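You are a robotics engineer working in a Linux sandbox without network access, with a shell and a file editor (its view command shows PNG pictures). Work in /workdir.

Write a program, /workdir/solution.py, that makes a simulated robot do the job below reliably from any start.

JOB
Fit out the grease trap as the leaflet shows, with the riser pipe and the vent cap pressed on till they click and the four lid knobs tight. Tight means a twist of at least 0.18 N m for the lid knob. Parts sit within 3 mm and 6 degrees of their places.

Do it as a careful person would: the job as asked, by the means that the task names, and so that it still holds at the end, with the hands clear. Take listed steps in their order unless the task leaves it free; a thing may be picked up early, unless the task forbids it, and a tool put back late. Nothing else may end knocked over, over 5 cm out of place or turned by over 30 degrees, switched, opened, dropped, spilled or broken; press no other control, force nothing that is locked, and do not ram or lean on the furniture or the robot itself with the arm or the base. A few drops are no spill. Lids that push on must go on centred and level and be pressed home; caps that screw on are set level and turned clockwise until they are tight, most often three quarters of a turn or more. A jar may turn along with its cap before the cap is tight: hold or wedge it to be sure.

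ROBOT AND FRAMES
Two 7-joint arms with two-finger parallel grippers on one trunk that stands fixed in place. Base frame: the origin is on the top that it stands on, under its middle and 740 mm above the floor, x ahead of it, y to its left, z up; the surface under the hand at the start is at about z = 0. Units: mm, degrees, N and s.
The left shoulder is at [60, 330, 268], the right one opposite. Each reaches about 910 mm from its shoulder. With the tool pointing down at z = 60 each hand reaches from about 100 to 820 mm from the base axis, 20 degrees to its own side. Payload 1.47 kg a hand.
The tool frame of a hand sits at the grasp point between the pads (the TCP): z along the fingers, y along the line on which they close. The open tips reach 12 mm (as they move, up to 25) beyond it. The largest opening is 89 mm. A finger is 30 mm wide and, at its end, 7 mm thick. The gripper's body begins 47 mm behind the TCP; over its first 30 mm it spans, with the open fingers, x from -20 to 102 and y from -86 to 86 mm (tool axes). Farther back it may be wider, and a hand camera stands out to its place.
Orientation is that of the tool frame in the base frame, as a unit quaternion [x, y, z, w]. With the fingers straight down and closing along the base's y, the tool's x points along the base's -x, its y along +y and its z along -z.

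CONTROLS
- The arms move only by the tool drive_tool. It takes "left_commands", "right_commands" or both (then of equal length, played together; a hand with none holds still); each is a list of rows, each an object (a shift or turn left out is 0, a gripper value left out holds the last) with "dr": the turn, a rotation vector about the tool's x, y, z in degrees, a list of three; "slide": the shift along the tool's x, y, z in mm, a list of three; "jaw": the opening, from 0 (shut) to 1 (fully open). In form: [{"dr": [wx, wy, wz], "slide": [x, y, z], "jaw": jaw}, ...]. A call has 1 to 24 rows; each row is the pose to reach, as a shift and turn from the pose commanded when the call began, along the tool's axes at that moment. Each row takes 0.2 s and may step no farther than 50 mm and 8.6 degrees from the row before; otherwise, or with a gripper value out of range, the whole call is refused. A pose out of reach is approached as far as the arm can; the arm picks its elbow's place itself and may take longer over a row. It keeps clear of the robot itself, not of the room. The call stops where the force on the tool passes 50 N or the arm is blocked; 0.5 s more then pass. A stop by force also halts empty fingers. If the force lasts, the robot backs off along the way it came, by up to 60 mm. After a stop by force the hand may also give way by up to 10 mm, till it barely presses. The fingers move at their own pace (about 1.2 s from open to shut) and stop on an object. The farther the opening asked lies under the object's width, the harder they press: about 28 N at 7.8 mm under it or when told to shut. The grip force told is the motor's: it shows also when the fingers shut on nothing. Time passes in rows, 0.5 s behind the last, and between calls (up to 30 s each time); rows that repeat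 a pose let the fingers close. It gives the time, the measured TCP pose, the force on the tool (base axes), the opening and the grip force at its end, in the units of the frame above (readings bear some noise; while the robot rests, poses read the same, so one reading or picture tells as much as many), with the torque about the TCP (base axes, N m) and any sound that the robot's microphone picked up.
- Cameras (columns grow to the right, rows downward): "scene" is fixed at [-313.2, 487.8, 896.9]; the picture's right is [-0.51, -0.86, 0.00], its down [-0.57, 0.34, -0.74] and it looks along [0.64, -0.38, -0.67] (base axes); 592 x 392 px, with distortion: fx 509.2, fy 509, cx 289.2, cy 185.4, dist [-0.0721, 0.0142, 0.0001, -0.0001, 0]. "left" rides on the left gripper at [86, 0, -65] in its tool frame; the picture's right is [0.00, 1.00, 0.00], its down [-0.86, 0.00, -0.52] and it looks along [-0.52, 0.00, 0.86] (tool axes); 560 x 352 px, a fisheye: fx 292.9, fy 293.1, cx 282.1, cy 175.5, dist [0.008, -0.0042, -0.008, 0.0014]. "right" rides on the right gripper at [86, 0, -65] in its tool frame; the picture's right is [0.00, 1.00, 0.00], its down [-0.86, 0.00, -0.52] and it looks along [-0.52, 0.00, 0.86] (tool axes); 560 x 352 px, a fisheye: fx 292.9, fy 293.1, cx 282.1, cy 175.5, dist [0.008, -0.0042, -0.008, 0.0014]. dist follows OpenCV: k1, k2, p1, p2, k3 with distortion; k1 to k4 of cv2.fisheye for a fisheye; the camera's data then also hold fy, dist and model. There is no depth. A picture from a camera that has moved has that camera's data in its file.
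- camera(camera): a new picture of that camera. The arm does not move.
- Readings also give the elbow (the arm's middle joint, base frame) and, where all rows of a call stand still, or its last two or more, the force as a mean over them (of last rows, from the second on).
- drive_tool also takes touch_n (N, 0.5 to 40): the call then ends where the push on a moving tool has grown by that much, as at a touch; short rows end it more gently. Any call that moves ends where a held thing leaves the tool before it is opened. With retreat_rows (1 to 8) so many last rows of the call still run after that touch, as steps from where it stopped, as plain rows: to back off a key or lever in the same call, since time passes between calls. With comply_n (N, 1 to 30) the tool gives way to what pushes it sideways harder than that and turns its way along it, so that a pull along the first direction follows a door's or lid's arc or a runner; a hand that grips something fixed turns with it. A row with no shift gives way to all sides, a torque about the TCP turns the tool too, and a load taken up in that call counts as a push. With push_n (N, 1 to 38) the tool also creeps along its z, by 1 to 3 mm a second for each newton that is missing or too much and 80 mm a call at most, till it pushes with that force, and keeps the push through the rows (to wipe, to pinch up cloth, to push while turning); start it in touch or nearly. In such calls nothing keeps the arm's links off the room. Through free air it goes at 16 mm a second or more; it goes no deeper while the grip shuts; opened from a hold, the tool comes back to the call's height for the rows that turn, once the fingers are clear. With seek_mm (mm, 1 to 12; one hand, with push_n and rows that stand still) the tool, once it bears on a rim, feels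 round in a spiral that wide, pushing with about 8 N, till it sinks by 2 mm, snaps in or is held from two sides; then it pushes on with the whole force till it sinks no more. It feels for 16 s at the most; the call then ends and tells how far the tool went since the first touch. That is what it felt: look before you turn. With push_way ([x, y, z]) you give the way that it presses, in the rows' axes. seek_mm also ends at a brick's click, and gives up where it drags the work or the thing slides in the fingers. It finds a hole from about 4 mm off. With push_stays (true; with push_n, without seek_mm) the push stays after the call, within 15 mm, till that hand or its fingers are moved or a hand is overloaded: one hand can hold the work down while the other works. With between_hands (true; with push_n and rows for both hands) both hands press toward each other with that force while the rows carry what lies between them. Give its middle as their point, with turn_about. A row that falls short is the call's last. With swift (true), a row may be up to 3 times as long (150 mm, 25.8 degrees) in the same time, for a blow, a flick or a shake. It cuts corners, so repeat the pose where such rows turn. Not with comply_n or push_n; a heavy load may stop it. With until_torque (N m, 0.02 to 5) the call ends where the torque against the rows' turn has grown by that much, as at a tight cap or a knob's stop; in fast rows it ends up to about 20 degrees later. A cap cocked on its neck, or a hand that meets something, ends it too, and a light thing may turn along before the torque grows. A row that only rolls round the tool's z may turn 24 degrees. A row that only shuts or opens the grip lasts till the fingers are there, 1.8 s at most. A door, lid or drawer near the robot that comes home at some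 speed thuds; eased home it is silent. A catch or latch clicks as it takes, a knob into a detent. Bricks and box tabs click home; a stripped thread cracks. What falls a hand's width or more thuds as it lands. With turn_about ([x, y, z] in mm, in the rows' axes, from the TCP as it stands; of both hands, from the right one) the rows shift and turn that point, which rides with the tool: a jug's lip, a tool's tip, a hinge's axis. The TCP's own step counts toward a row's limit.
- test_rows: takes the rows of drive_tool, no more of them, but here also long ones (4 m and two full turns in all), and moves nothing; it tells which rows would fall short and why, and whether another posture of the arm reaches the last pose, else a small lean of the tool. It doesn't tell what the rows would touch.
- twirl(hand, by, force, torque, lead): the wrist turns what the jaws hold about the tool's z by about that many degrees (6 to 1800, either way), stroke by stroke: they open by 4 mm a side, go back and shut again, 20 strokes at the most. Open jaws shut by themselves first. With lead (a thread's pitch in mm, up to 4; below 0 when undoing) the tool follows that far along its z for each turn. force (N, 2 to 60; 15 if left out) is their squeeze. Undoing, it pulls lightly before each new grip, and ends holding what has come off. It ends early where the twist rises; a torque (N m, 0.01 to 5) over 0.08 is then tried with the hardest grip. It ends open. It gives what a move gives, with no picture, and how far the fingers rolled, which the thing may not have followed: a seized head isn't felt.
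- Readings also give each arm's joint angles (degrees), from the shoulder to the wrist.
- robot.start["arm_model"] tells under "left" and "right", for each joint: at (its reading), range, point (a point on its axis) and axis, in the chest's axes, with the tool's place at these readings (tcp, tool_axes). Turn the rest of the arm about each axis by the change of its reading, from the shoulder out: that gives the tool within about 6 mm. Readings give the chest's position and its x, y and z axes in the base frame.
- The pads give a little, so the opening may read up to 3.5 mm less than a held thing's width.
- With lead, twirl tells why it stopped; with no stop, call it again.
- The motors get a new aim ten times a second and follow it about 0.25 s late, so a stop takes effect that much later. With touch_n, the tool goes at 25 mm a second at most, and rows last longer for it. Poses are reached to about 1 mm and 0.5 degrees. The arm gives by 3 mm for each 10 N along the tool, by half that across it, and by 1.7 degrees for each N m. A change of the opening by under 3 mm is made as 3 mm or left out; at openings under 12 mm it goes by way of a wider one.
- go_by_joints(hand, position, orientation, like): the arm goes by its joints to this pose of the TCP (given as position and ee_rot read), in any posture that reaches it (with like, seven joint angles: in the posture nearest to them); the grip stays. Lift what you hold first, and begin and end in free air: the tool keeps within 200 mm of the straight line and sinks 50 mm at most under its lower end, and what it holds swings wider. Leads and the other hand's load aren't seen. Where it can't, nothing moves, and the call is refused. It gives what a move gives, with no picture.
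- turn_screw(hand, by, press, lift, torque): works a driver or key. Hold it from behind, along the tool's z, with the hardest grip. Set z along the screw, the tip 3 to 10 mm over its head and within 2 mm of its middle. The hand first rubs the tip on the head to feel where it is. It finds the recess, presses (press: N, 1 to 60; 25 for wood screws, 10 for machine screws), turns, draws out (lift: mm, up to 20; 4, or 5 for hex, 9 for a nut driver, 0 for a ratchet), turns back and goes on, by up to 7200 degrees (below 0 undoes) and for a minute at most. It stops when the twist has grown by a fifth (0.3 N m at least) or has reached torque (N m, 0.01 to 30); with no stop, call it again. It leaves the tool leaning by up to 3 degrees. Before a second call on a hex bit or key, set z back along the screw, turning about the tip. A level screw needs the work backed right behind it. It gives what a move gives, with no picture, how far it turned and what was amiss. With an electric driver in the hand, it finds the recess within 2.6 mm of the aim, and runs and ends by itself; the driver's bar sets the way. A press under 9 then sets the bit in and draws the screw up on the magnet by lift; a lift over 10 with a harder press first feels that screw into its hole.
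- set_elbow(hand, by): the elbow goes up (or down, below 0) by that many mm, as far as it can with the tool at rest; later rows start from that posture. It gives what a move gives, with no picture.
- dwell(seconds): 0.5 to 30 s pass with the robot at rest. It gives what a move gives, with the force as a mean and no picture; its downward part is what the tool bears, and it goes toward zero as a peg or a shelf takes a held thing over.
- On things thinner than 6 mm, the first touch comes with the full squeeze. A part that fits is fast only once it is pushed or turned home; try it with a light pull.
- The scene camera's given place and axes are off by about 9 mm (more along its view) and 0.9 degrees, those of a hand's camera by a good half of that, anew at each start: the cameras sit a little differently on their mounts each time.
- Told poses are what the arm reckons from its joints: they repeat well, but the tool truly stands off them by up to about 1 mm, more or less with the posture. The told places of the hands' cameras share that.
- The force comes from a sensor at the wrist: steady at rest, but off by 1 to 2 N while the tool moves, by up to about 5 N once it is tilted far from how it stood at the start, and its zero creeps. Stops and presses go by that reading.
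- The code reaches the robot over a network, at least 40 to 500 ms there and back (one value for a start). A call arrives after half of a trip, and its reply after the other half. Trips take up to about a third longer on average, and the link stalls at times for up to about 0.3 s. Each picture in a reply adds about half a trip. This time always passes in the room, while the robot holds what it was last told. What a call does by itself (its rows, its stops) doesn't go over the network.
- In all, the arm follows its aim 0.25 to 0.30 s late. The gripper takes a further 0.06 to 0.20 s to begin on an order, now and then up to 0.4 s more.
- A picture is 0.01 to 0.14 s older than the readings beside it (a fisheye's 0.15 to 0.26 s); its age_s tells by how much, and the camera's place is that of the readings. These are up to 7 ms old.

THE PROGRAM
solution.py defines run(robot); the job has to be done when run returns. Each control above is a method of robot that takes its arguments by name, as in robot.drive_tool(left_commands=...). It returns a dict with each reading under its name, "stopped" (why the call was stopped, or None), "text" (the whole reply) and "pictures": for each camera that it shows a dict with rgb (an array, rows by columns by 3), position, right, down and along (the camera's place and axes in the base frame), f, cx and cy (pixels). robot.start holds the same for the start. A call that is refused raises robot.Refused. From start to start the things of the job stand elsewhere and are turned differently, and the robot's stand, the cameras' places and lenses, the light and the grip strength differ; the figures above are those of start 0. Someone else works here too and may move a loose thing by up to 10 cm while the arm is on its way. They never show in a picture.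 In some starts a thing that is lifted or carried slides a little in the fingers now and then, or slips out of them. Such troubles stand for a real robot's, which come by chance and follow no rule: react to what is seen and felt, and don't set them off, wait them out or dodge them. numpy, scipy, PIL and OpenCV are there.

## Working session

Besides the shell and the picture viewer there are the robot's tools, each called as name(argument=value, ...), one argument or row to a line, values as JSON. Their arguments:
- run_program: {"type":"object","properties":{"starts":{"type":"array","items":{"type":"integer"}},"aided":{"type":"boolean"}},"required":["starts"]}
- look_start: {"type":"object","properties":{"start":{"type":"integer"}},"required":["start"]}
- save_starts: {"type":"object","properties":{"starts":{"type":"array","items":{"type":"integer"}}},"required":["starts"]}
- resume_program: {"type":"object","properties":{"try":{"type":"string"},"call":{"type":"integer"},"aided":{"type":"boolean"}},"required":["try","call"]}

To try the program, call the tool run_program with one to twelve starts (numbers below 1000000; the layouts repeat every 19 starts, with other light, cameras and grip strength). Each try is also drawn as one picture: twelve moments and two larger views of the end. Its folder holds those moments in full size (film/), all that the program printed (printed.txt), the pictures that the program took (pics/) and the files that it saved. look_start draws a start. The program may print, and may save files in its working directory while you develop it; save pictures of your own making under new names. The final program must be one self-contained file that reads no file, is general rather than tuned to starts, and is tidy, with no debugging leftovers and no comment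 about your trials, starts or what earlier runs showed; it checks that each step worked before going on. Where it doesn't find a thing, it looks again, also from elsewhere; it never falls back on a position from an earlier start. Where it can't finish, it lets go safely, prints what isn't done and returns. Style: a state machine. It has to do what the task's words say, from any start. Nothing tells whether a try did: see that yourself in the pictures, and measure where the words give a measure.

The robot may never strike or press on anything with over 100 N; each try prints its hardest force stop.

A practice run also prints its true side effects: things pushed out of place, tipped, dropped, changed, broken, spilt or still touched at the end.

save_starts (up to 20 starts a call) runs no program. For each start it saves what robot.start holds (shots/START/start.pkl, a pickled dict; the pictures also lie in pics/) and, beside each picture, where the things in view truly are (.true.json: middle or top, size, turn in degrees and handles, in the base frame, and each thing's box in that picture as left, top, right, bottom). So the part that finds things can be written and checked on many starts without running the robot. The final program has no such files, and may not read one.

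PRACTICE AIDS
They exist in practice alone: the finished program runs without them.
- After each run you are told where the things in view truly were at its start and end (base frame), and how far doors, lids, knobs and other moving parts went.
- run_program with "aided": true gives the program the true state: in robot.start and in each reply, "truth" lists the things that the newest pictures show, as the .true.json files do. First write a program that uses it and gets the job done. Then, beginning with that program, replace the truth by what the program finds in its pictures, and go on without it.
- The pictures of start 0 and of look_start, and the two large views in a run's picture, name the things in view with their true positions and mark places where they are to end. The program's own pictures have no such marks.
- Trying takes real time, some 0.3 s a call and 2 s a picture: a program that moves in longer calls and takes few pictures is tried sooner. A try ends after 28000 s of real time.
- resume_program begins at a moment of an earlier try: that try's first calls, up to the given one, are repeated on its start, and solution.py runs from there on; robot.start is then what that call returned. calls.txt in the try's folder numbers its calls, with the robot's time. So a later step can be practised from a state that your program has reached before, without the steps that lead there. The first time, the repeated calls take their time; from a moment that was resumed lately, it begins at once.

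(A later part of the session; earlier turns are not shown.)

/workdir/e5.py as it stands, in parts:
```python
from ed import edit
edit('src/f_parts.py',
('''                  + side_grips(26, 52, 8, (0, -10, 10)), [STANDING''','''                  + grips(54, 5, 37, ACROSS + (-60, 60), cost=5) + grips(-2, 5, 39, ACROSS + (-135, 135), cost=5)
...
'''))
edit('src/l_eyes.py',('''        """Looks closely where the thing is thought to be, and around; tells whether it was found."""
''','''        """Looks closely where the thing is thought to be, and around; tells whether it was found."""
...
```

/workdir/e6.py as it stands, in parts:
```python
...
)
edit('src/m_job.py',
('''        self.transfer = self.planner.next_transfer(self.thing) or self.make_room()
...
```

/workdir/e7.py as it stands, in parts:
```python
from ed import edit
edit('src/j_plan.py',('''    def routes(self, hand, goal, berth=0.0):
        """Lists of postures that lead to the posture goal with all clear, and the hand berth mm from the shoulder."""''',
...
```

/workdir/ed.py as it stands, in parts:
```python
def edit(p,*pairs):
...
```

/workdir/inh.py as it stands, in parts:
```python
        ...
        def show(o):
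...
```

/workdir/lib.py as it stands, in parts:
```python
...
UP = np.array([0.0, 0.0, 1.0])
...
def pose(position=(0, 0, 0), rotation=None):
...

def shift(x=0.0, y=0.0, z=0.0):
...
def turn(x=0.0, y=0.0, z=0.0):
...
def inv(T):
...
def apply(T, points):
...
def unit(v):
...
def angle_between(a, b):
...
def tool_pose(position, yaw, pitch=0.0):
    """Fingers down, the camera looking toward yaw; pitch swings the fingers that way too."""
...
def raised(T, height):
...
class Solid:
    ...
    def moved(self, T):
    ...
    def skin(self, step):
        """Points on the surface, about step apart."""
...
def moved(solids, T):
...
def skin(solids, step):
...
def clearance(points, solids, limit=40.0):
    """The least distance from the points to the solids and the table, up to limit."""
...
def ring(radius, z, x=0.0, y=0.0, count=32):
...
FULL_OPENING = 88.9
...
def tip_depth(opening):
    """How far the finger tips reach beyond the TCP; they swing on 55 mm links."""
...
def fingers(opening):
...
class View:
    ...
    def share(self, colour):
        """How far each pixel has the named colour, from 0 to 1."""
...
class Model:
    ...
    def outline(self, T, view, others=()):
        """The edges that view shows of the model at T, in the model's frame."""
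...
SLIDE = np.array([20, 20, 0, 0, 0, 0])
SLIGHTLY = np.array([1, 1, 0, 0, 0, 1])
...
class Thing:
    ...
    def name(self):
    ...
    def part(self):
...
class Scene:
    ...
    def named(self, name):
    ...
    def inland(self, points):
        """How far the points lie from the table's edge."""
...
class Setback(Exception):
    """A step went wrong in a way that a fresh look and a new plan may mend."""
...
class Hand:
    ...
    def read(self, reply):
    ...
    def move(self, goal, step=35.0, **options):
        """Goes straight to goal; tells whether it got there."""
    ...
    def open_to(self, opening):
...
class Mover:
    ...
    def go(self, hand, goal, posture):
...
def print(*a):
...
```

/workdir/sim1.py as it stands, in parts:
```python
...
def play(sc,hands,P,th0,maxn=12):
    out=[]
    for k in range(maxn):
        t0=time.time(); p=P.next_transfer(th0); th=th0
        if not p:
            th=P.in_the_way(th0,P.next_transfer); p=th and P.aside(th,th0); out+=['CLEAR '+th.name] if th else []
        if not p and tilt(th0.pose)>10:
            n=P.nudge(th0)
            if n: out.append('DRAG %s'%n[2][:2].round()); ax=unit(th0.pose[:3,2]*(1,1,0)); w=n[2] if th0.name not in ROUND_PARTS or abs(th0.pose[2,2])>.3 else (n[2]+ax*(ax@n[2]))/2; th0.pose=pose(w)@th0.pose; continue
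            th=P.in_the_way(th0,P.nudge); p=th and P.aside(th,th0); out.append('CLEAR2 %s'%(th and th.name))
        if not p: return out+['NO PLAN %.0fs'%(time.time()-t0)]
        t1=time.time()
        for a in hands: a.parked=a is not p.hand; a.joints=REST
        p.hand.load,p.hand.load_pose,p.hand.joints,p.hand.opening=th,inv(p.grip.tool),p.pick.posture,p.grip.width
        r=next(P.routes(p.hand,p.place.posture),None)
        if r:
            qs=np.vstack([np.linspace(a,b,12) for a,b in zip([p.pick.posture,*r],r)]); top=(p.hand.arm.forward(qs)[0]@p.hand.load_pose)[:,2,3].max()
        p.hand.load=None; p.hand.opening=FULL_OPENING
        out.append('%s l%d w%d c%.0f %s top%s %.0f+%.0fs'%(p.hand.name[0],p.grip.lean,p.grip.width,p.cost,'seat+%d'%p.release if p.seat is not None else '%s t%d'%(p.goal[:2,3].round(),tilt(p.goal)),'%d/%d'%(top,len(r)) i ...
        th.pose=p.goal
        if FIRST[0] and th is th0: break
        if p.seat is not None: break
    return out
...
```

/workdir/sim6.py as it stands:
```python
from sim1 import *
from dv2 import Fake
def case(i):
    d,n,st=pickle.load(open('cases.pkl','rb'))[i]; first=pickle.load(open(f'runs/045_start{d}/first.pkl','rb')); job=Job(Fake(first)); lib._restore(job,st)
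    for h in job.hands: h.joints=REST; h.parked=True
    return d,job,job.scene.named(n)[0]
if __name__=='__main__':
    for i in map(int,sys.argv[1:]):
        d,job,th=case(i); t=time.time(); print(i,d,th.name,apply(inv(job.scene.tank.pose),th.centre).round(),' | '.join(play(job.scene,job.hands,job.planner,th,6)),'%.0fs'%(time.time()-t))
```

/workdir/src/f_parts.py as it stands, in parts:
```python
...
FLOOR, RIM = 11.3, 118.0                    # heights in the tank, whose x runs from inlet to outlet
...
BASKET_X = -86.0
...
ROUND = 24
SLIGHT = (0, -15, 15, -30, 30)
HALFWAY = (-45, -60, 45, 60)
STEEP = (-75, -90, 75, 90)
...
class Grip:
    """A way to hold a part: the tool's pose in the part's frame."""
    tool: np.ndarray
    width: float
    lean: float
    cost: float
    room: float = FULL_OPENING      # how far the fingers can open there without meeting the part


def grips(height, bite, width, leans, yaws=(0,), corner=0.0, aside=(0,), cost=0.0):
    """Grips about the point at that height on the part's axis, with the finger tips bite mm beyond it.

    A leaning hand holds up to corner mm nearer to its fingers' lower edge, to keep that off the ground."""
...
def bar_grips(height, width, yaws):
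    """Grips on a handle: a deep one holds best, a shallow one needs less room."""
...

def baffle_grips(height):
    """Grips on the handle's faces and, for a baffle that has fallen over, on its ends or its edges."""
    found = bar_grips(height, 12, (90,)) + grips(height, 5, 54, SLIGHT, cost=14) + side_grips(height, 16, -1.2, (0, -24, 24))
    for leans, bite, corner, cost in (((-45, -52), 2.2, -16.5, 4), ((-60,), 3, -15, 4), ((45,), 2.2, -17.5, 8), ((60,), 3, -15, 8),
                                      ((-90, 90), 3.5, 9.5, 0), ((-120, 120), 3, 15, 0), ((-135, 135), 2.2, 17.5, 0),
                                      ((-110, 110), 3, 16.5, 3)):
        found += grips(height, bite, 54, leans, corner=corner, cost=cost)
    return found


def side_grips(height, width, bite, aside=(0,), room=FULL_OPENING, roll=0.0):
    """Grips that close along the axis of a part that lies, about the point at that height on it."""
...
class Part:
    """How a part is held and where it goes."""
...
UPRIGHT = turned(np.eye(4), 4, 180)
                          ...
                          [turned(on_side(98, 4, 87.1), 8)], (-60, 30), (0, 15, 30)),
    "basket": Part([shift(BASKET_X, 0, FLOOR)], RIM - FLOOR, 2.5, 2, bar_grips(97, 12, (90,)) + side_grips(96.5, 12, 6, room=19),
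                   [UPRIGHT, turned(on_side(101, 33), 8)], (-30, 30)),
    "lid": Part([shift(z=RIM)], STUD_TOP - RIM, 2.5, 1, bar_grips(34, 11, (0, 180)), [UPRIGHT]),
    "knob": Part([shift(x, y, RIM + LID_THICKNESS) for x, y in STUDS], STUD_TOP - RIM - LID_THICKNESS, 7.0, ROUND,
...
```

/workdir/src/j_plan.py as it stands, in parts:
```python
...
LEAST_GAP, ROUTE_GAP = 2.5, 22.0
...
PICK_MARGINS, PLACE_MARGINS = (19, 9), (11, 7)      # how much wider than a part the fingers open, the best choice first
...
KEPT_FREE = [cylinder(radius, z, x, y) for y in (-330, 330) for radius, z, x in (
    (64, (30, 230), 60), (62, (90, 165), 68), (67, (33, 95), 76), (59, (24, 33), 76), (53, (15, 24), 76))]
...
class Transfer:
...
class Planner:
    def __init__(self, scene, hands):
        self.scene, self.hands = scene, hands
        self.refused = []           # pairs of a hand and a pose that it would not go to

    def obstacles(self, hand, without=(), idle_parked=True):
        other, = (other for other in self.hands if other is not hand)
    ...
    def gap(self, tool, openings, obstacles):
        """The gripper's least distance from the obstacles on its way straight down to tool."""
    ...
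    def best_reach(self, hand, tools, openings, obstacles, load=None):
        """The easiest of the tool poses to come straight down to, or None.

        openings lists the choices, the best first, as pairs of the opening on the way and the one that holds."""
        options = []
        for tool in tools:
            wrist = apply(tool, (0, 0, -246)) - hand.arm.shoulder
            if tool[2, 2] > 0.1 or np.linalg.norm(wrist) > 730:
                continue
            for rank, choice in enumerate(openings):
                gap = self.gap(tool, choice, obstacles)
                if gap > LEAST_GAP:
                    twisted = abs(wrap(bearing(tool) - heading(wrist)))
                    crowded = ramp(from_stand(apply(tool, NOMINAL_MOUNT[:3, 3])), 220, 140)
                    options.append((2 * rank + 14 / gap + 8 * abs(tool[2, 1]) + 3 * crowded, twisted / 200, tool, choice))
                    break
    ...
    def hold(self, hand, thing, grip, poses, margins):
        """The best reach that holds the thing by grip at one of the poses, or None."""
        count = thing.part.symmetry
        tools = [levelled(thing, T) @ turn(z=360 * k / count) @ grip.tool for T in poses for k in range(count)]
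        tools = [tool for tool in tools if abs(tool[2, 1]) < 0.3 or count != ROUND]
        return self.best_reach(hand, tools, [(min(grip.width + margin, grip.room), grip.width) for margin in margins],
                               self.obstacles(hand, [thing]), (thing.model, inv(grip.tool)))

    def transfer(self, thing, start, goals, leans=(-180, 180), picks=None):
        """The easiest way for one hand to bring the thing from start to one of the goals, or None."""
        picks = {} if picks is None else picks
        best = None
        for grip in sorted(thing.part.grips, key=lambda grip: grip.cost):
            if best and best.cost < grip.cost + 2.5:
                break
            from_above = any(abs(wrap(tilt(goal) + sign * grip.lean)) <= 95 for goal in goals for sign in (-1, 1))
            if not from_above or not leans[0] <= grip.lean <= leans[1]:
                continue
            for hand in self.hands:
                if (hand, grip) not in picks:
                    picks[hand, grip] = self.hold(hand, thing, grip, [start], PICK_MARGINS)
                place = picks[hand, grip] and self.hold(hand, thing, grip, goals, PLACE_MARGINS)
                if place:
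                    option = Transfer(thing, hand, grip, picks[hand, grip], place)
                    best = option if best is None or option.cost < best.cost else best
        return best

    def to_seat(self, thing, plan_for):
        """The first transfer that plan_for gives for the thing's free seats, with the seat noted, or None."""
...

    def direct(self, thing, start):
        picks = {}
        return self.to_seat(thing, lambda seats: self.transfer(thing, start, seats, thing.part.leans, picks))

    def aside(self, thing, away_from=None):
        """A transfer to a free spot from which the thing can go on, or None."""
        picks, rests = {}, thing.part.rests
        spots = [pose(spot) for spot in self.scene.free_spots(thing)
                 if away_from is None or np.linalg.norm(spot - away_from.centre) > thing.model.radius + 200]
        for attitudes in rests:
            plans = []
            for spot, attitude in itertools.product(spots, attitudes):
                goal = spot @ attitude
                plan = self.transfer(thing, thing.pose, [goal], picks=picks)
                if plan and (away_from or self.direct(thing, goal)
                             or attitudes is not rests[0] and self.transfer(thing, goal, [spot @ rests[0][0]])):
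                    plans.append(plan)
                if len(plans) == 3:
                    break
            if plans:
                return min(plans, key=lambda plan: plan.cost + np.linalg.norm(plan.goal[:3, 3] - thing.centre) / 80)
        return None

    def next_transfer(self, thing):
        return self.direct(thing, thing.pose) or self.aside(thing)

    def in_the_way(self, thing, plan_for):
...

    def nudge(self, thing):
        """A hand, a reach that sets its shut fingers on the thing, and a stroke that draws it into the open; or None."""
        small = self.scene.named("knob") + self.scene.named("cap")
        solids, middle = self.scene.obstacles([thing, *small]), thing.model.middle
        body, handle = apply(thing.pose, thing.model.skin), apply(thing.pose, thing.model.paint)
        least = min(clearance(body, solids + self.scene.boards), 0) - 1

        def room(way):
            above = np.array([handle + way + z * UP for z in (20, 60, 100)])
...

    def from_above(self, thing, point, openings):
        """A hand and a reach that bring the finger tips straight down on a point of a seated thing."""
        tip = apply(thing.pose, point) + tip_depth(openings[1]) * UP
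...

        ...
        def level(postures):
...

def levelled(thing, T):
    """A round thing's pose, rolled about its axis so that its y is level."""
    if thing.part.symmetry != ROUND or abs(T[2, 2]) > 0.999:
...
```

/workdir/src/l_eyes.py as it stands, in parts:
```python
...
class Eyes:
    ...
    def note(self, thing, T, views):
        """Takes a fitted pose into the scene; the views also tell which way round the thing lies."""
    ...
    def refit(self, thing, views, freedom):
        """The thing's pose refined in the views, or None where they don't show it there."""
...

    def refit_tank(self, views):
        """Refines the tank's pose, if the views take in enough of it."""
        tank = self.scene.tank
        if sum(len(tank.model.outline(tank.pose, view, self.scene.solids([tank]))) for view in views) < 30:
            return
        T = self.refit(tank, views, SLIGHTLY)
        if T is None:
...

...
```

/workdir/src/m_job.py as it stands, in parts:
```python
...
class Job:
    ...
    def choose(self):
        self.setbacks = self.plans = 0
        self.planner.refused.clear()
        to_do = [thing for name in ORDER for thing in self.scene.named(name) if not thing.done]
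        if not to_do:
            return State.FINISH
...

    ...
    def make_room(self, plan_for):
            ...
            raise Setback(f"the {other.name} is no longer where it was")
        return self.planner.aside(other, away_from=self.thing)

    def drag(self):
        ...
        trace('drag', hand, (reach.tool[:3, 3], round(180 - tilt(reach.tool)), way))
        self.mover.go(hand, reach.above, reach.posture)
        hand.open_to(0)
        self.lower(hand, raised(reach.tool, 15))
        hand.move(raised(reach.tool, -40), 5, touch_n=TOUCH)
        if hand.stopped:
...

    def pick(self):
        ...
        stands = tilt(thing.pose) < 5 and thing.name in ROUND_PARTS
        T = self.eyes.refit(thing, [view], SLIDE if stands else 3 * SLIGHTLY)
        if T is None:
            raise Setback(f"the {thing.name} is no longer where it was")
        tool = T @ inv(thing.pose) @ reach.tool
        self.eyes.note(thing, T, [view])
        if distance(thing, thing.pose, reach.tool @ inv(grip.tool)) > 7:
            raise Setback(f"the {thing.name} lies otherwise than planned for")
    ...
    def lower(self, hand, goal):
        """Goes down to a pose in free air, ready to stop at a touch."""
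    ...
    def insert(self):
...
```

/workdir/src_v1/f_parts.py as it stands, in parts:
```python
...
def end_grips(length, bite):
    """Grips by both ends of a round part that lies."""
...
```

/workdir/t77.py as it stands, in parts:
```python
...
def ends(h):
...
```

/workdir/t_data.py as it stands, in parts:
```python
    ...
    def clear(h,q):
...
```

View /workdir/v.png

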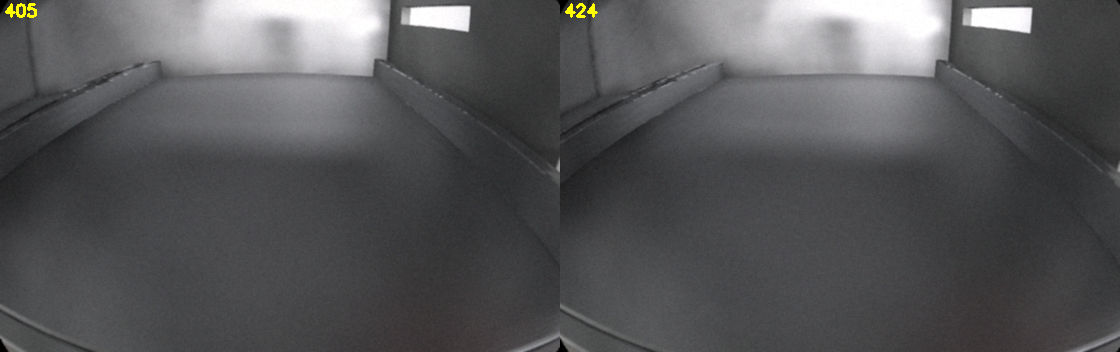

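```bash
cd /workdir; python3 - <<'E'
from ed import edit
edit('src/f_parts.py',
('''def baffle_grips(height):
    """Grips on the handle's faces and, for a baffle that has fallen over, on its ends or its edges."""
    found = bar_grips(height, 12, (90,)) + grips(height, 5, 54, SLIGHT, cost=14) + side_grips(height, 16, -1.2, (0, -24, 24))
''','''def end_grips(height, reach):
    """Grips on a handle's faces from beyond one of its ends, for a part that stands on its narrow side."""
    return [replace(grip, tool=shift(y=-reach * np.sign(grip.lean)) @ grip.tool)
            for grip in grips(height, 8, 12, HALFWAY + STEEP, (90,), cost=8)]


def baffle_grips(height):
    """Grips on the handle's faces and, for a baffle that has fallen over, on its ends or its edges."""
    found = (bar_grips(height, 12, (90,)) + end_grips(height, 17) + grips(height, 5, 54, SLIGHT, cost=14)
             + side_grips(height, 16, -1.2, (0, -24, 24)))
'''),
('''                                      ((-110, 110), 3, 16.5, 3)):''','''                                      ((-110, 110), 3, 16.5, 3), ((-105, 105), 3, 13, 4), ((-82,), 3, -12, 6)):'''),
('''    "basket": Part([shift(BASKET_X, 0, FLOOR)], RIM - FLOOR, 2.5, 2, bar_grips(97, 12, (90,)) + side_grips(96.5, 12, 6, room=19),
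                   [UPRIGHT''','''    "basket": Part([shift(BASKET_X, 0, FLOOR)], RIM - FLOOR, 2.5, 2,
                   bar_grips(97, 12, (90,)) + end_grips(93, 52) + side_grips(96.5, 12, 6, (0, -30, 30), room=19)
                   + side_grips(35, 70, -21, (0, -30, 30)), [UPRIGHT'''))
edit('src/j_plan.py',
('''        self.refused = []           # pairs of a hand and a pose that it would not go to
''','''        self.refused = []           # pairs of a hand and a pose that it would not go to
        self.strokes = []           # pairs of a part's place and the way in which it was dragged from there
'''),
('''        count = thing.part.symmetry
        tools = [levelled(thing, T) @ turn(z=360 * k / count) @ grip.tool for T in poses for k in range(count)]
        tools = [tool for tool in tools if abs(tool[2, 1]) < 0.3 or count != ROUND]
        return self.best_reach(hand, tools, [(min(grip.width + margin, grip.room), grip.width) for margin in margins],
                               self.obstacles(hand, [thing]), (thing.model, inv(grip.tool)))

    def transfer(self, thing, start, goals, leans=(-180, 180), picks=None):
        """The easiest way for one hand to bring the thing from start to one of the goals, or None."""
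        picks = {} if picks is None else picks
        best = None
''','''        return self.best_reach(hand, holding(thing, grip, poses), [grip.openings(margin) for margin in margins],
                               self.obstacles(hand, [thing]), (thing.model, inv(grip.tool)))

    def transfer(self, thing, start, goals, known, leans=(-180, 180)):
        """The easiest way for one hand to bring the thing from start to one of the goals, or None.

        known keeps the reaches that have been worked out in the scene as it is."""
        def hold(hand, grip, poses, margins):
            key = hand, grip, margins, np.array(poses).tobytes()
            if key not in known:
                known[key] = self.hold(hand, thing, grip, poses, margins)
            return known[key]

        best = None
'''),
('''                if (hand, grip) not in picks:
                    picks[hand, grip] = self.hold(hand, thing, grip, [start], PICK_MARGINS)
                place = picks[hand, grip] and self.hold(hand, thing, grip, goals, PLACE_MARGINS)
                if place:
                    option = Transfer(thing, hand, grip, picks[hand, grip], place)
''','''                ends = [([start], PICK_MARGINS), (goals, PLACE_MARGINS)]
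                if all(hold(hand, grip, *end) for end in (ends if start is thing.pose else ends[::-1])):
                    option = Transfer(thing, hand, grip, *(hold(hand, grip, *end) for end in ends))
'''),
('''    def direct(self, thing, start):
        picks = {}
        return self.to_seat(thing, lambda seats: self.transfer(thing, start, seats, thing.part.leans, picks))

    def aside(self, thing, away_from=None):
        """A transfer to a free spot from which the thing can go on, or None."""
        picks, rests = {}, thing.part.rests
''','''    def direct(self, thing, start, known):
        return self.to_seat(thing, lambda seats: self.transfer(thing, start, seats, known, thing.part.leans))

    def aside(self, thing, known, away_from=None):
        """A transfer to a free spot from which the thing can go on, or None."""
        rests = thing.part.rests
'''),
('''                plan = self.transfer(thing, thing.pose, [goal], picks=picks)
                if plan and (away_from or self.direct(thing, goal)
                             or attitudes is not rests[0] and self.transfer(thing, goal, [spot @ rests[0][0]])):''',
'''                plan = self.transfer(thing, thing.pose, [goal], known)
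                if plan and (away_from or self.direct(thing, goal, known)
                             or attitudes is not rests[0] and self.transfer(thing, goal, [spot @ rests[0][0]], known)):'''),
('''        return self.direct(thing, thing.pose) or self.aside(thing)
''','''        known = {}
        return self.direct(thing, thing.pose, known) or self.aside(thing, known)
'''),
('''def levelled(thing, T):
    """A round thing's pose, rolled about its axis so that its y is level."""''','''def holding(thing, grip, poses):
    """The tool poses from above that hold the thing by grip at one of the poses."""
    count = thing.part.symmetry
    tools = [levelled(thing, T) @ turn(z=360 * k / count) @ grip.tool for T in poses for k in range(count)]
    return [tool for tool in tools if tool[2, 2] <= 0.1 and (abs(tool[2, 1]) < 0.3 or count != ROUND)]


def levelled(thing, T):
    """A round thing's pose, rolled about its axis so that its y is level."""'''),
('''            if tool[2, 2] > 0.1 or np.linalg.norm(wrist) > 730:''','''            if np.linalg.norm(wrist) > 730:'''))
edit('src/f_parts.py',
('''    room: float = FULL_OPENING      # how far the fingers can open there without meeting the part
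''','''    room: float = FULL_OPENING      # how far the fingers can open there without meeting the part

    def openings(self, margin):
        """The opening on the way to the part, and the one that holds it."""
        return min(self.width + margin, self.room), self.width
'''))
s=open('src/j_plan.py').read(); a=s.index('    def nudge(self'); b=s.index('    def from_above')
s=s[:a]+'''    def slides(self, thing):
        """Shifts that would bring a fallen thing more into the open, the best first: pairs of a slid and a rolled share."""
        solids = self.scene.obstacles([thing, *self.scene.named("knob"), *self.scene.named("cap")])
        body, handle = apply(thing.pose, thing.model.skin), apply(thing.pose, thing.model.paint)
        least = min(clearance(body, solids + self.scene.boards), 0) - 1
        tried = [way for place, way in self.strokes if np.linalg.norm(place - thing.centre) < 5]

        def worth(way):
            above = np.array([handle + way + z * UP for z in (20, 60, 100)])
            gaps = [clearance(above, [solid], 150) for solid in solids + KEPT_FREE] + [self.scene.inland(handle + way).min()]
            grippable = any(self.gap(tool, grip.openings(PICK_MARGINS[-1]), solids) > LEAST_GAP + 0.7
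                            for grip in thing.part.grips for tool in holding(thing, grip, [pose(way) @ thing.pose]))
            return grippable - np.sum(np.exp(-np.array(gaps) / 30))

        def is_open(way):
            return (all(angle_between(way, other) > 40 for other in tried)
                    and clearance(np.array([body + way / 2, body + way]), solids + self.scene.boards) > least)

        if is_rolling(thing):
            along, across = unit(thing.pose[:3, 2] * (1, 1, 0)), unit(np.cross(UP, thing.pose[:3, 2]))
            moves = [(slid * along, rolled * across) for slid in (0, -20, 20, -45, 45) for rolled in (0, -12, 12)][1:]
        else:
            moves = [(slid, np.zeros(3)) for length in (45, 22, 9) for slid in ring(length, 0, count=16)[:, :3]]
        moves = [(worth(slid + rolled), slid, rolled) for slid, rolled in moves if is_open(slid + rolled)]
        present = worth(np.zeros(3))
        return [move[1:] for move in sorted(moves, key=lambda move: -move[0]) if move[0] > present + 0.06]

    def nudge(self, thing):
        """A hand, a reach that sets its shut fingers on the thing, and a stroke that draws it into the open; or None."""
        middle, sides = thing.model.middle, (0,) if thing.part.symmetry == ROUND else (0, -40, 40)
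        points = apply(thing.pose, [middle + (0, y, z * middle[2]) for z in (0, -0.6, 0.6) for y in sides])
        points[:, 2] = apply(thing.pose, thing.model.skin)[:, 2].max() + 1
        for rolls, (slid, rolled) in itertools.product(((0,), (-25, 25)), self.slides(thing)[:6]):
            stroke = slid + 2 * rolled      # a part rolls half as far as the fingers go
            tools = [tool_pose(point - rolled / 2, yaw, lean) @ turn(x=roll)
                     @ shift(-13 * np.sign(lean), -6 * np.sign(roll), -tip_depth(0))
                     for point, yaw, lean, roll in itertools.product(points, range(0, 360, 30), (0, -25, 25), rolls)]
            solids = self.scene.obstacles([thing])
            tools = [tool for tool in tools if all(self.gap(T, (0,), solids) > LEAST_GAP for T in (tool, pose(stroke) @ tool))]
            for hand in self.hands:
                obstacles = self.obstacles(hand, [thing])
                reach = self.best_reach(hand, tools, [(0, 0)], obstacles + moved(obstacles, pose(-stroke)))
                if reach:
                    return hand, reach, stroke
        return None

'''+s[b:]
s=s.replace('''def holding(thing''','''def is_rolling(thing):
    return thing.part.symmetry == ROUND and abs(thing.pose[2, 2]) < 0.3


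def holding(thing''')
open('src/j_plan.py','w').write(s)
edit('src/m_job.py',
('''self.planner.aside(other, away_from=self.thing)''','''self.planner.aside(other, {}, away_from=self.thing)'''),
('''        self.planner.refused.clear()
        to_do''','''        self.planner.refused.clear()
        self.planner.strokes.clear()
        to_do'''),
('''        self.mover.go(hand, reach.above, reach.posture)
        hand.open_to(0)
        self.lower(hand, raised(reach.tool, 15))''','''        self.mover.go(hand, reach.above, reach.posture)
        self.planner.strokes.append((thing.centre, way))
        hand.open_to(0)
        self.lower(hand, raised(reach.tool, 15))'''),
('''        T = self.eyes.refit(thing, [view], SLIDE if stands else 3 * SLIGHTLY)
        if T is None:
            raise Setback(f"the {thing.name} is no longer where it was")
        tool = T @ inv(thing.pose) @ reach.tool
        self.eyes.note(thing, T, [view])
''','''        T = self.eyes.refit(thing, [view], SLIDE if stands else 3 * SLIGHTLY) if self.eyes.show(thing, [view]) else thing.pose
        if T is None:
            raise Setback(f"the {thing.name} is no longer where it was")
        tool = T @ inv(thing.pose) @ reach.tool
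        self.eyes.note(thing, T, [view])
'''))
edit('src/l_eyes.py',
('''    def refit_tank(self, views):
        """Refines the tank's pose, if the views take in enough of it."""
        tank = self.scene.tank
        if sum(len(tank.model.outline(tank.pose, view, self.scene.solids([tank]))) for view in views) < 30:
            return
''','''    def show(self, thing, views):
        """Whether the views take in enough of the thing's edges to go by."""
        return sum(len(thing.model.outline(thing.pose, view, self.scene.solids([thing]))) for view in views) >= 30

    def refit_tank(self, views):
        """Refines the tank's pose, if the views show it."""
        tank = self.scene.tank
        if not self.show(tank, views):
            return
'''))
edit('sim1.py',("P.aside(th,th0); out+=","P.aside(th,{},th0); out+="),("P.aside(th,th0); out.append","P.aside(th,{},th0); out.append"),("out.append('DRAG %s'%n[2][:2].round());","out.append('DRAG %s %s %.0fs'%(n[0].name[0],n[2][:2].round(),time.time()-t0));"))
E
python3 - <<'E'
import sys; sys.path.insert(0,'/workdir')
from dv import *
for l,r in ((25,0),(0,25),(-25,-25)):
    T=tool_pose((0,0,0),0,l)@turn(x=r)@shift(-13*np.sign(l),-6*np.sign(r),-tip_depth(0)); print(apply(T,skin(fingers(0),4))[:,2].min())
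E
export OMP_NUM_THREADS=1; sed -i 's/planner,th,6/planner,th,9/' sim6.py; python3 sim6.py 0 1 3 4 5 > s1.txt & python3 sim6.py 6 7 8 10 > s2.txt; wait; cat s1.txt s2.txt
```

```text
-1.2678547852220987
-0.6339273926110494
-1.842388117561331
0 133 riser [-88.  43.  30.] DRAG l [-23. -46.] 22s | DRAG l [-23. -21.] 25s | l l90 w52 c17 [ 160. -182.] t89 top204/1 80+0s | l l-60 w37 c19 [ 160. -156.] t0 top204/2 36+0s | l l0 w37 c3 seat+0 top186/1 1+0s 163s
1 139 riser [ -40. -103.   19.] CLEAR2 None | NO PLAN 33s 33s
3 136 inlet baffle [-46.  14.  15.] DRAG l [-0. -9.] 10s | l l-110 w54 c24 [ 187. -180.] t87 top186/1 10+0s | l l-52 w54 c26 seat+15 top206/2 0+0s 21s
4 139 inlet baffle [-159.  122.   11.] DRAG l [32. 32.] 17s | CLEAR basket | l l0 w12 c3 [592.  12.] t0 top329/2 1+1s | l l-52 w54 c20 seat+0 top199/2 0+0s 20s
5 141 outlet baffle [-47. 136.   4.] r l90 w16 c15 [ 543. -480.] t87 top206/2 7+1s | r l-60 w54 c24 seat+15 top224/2 0+0s 8s
6 133 basket [-296.   43.   41.] r l90 w12 c30 [ 568. -600.] t0 top361/2 4+1s | r l0 w12 c3 seat+0 top202/2 0+0s 5s
7 139 basket [-24.   6.  75.] l l45 w12 c17 [592.  12.] t0 top248/2 1+0s | l l0 w12 c4 seat+0 top201/2 0+0s 2s
8 140 outlet baffle [14.  5. 70.] DRAG l [ 6. -6.] 10s | DRAG l [ 42. -17.] 11s | CLEAR2 None | NO PLAN 10s 31s
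10 145 lid [-47. 158.  84.] r l0 w11 c9 seat+0 top256/2 0+0s 0s
```

```bash
cd /workdir; ls; wc src/*; cat cfg.txt; cat build.sh; cat final.py
```

```text
T38.pkl
base0.py
build.sh
cal0.py
cal1.py
cal2.py
cal3.py
cal_0.pkl
cal_1.pkl
cal_10.pkl
cal_13.pkl
cal_17.pkl
cal_3.pkl
cal_4.pkl
cal_5.pkl
cal_6.pkl
cal_7.pkl
cases.pkl
cfg.txt
cfg112.txt
col.py
dbg.py
det1.py
det2.py
det3.py
devlog.py
devrun.py
dim1.py
dim2.py
dim3.py
dv.py
dv2.py
dv3.py
e1.py
e2.py
e3.py
e4.py
e5.py
e6.py
e7.py
ed.py
final.py
final_v1.py
final_v2.py
h1.py
h2.py
h3.py
head.txt
inh.py
lib.py
ln.sh
m0.png
m12.png
m18.png
m6.png
meas.py
mklib.sh
mont.py
om.py
pics
pics.py
pics2.py
q1.py
refs.py
rl.py
rs.py
rs.sh
runs
s1.txt
s2.txt
shots
sim0.py
sim1.py
sim2.py
sim3.py
sim4.py
sim5.py
sim6.py
simall.sh
solution.py
src
src_bak_0100
src_bak_1105
src_bak_1630
src_bak_1750
src_bak_1930
src_v1
start0
t30.py
t31.py
t32.py
t33.py
t34.py
t35.py
t36.py
t37.py
t38.py
t40.py
t41.npy
t41.py
t42.py
t43.py
t44.py
t45.py
t46.py
t47.py
t48.py
t50.py
t51.py
t52.py
t53.py
t54.py
t55.py
t56.py
t57.py
t58.py
t59.py
t60.py
t61.npy
t61.py
t62.py
t63.py
t64.py
t70.py
t71.py
t72.py
t73.py
t74.py
t75.py
t76.py
t77.py
t_data.py
t_man1.py
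t_man2.py
t_meas.py
t_probe.py
t_probe2.py
t_settle.py
t_survey.py
tl.py
tmp1.py
tr.sh
trace.txt
v.png
v2.png
x_hand.py
   100    286   2379 src/a_geom.py
   156    842   6500 src/b_shapes.py
   105    711   5506 src/c_arm.py
   229   1464  11726 src/d_view.py
    95    506   4099 src/e_fit.py
   201   1482  10742 src/f_parts.py
   288   1866  15055 src/g_find.py
   142    857   6961 src/h_scene.py
   126    557   5456 src/i_hand.py
   412   2658  21888 src/j_plan.py
    59    266   2504 src/k_move.py
   283   1859  15851 src/l_eyes.py
   413   1770  17960 src/m_job.py
  2609  15124 126627 total
dict()
#!/bin/bash
# build.sh extra... : core sources followed by the given files
cd /workdir; cat src/[a-y]_*.py "$@" > solution.py; python3 -c "import ast;ast.parse(open('solution.py').read())"
# builds the final solution.py: sources without trace calls, with the header and the entry point
import glob,re,ast
s=open('head.txt').read()+''.join(open(f).read() for f in sorted(glob.glob('src/[a-y]_*.py')))
s=''.join(l for l in s.splitlines(True) if not re.match(r'\s*trace\(',l))
s+='\n\ndef run(robot):\n    Job(robot).run()\n'
ast.parse(s); assert 'trace' not in s and 'open(' not in s
open('solution.py','w').write(s); print(len(s.splitlines()),'lines, longest',max(map(len,s.splitlines())))
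```

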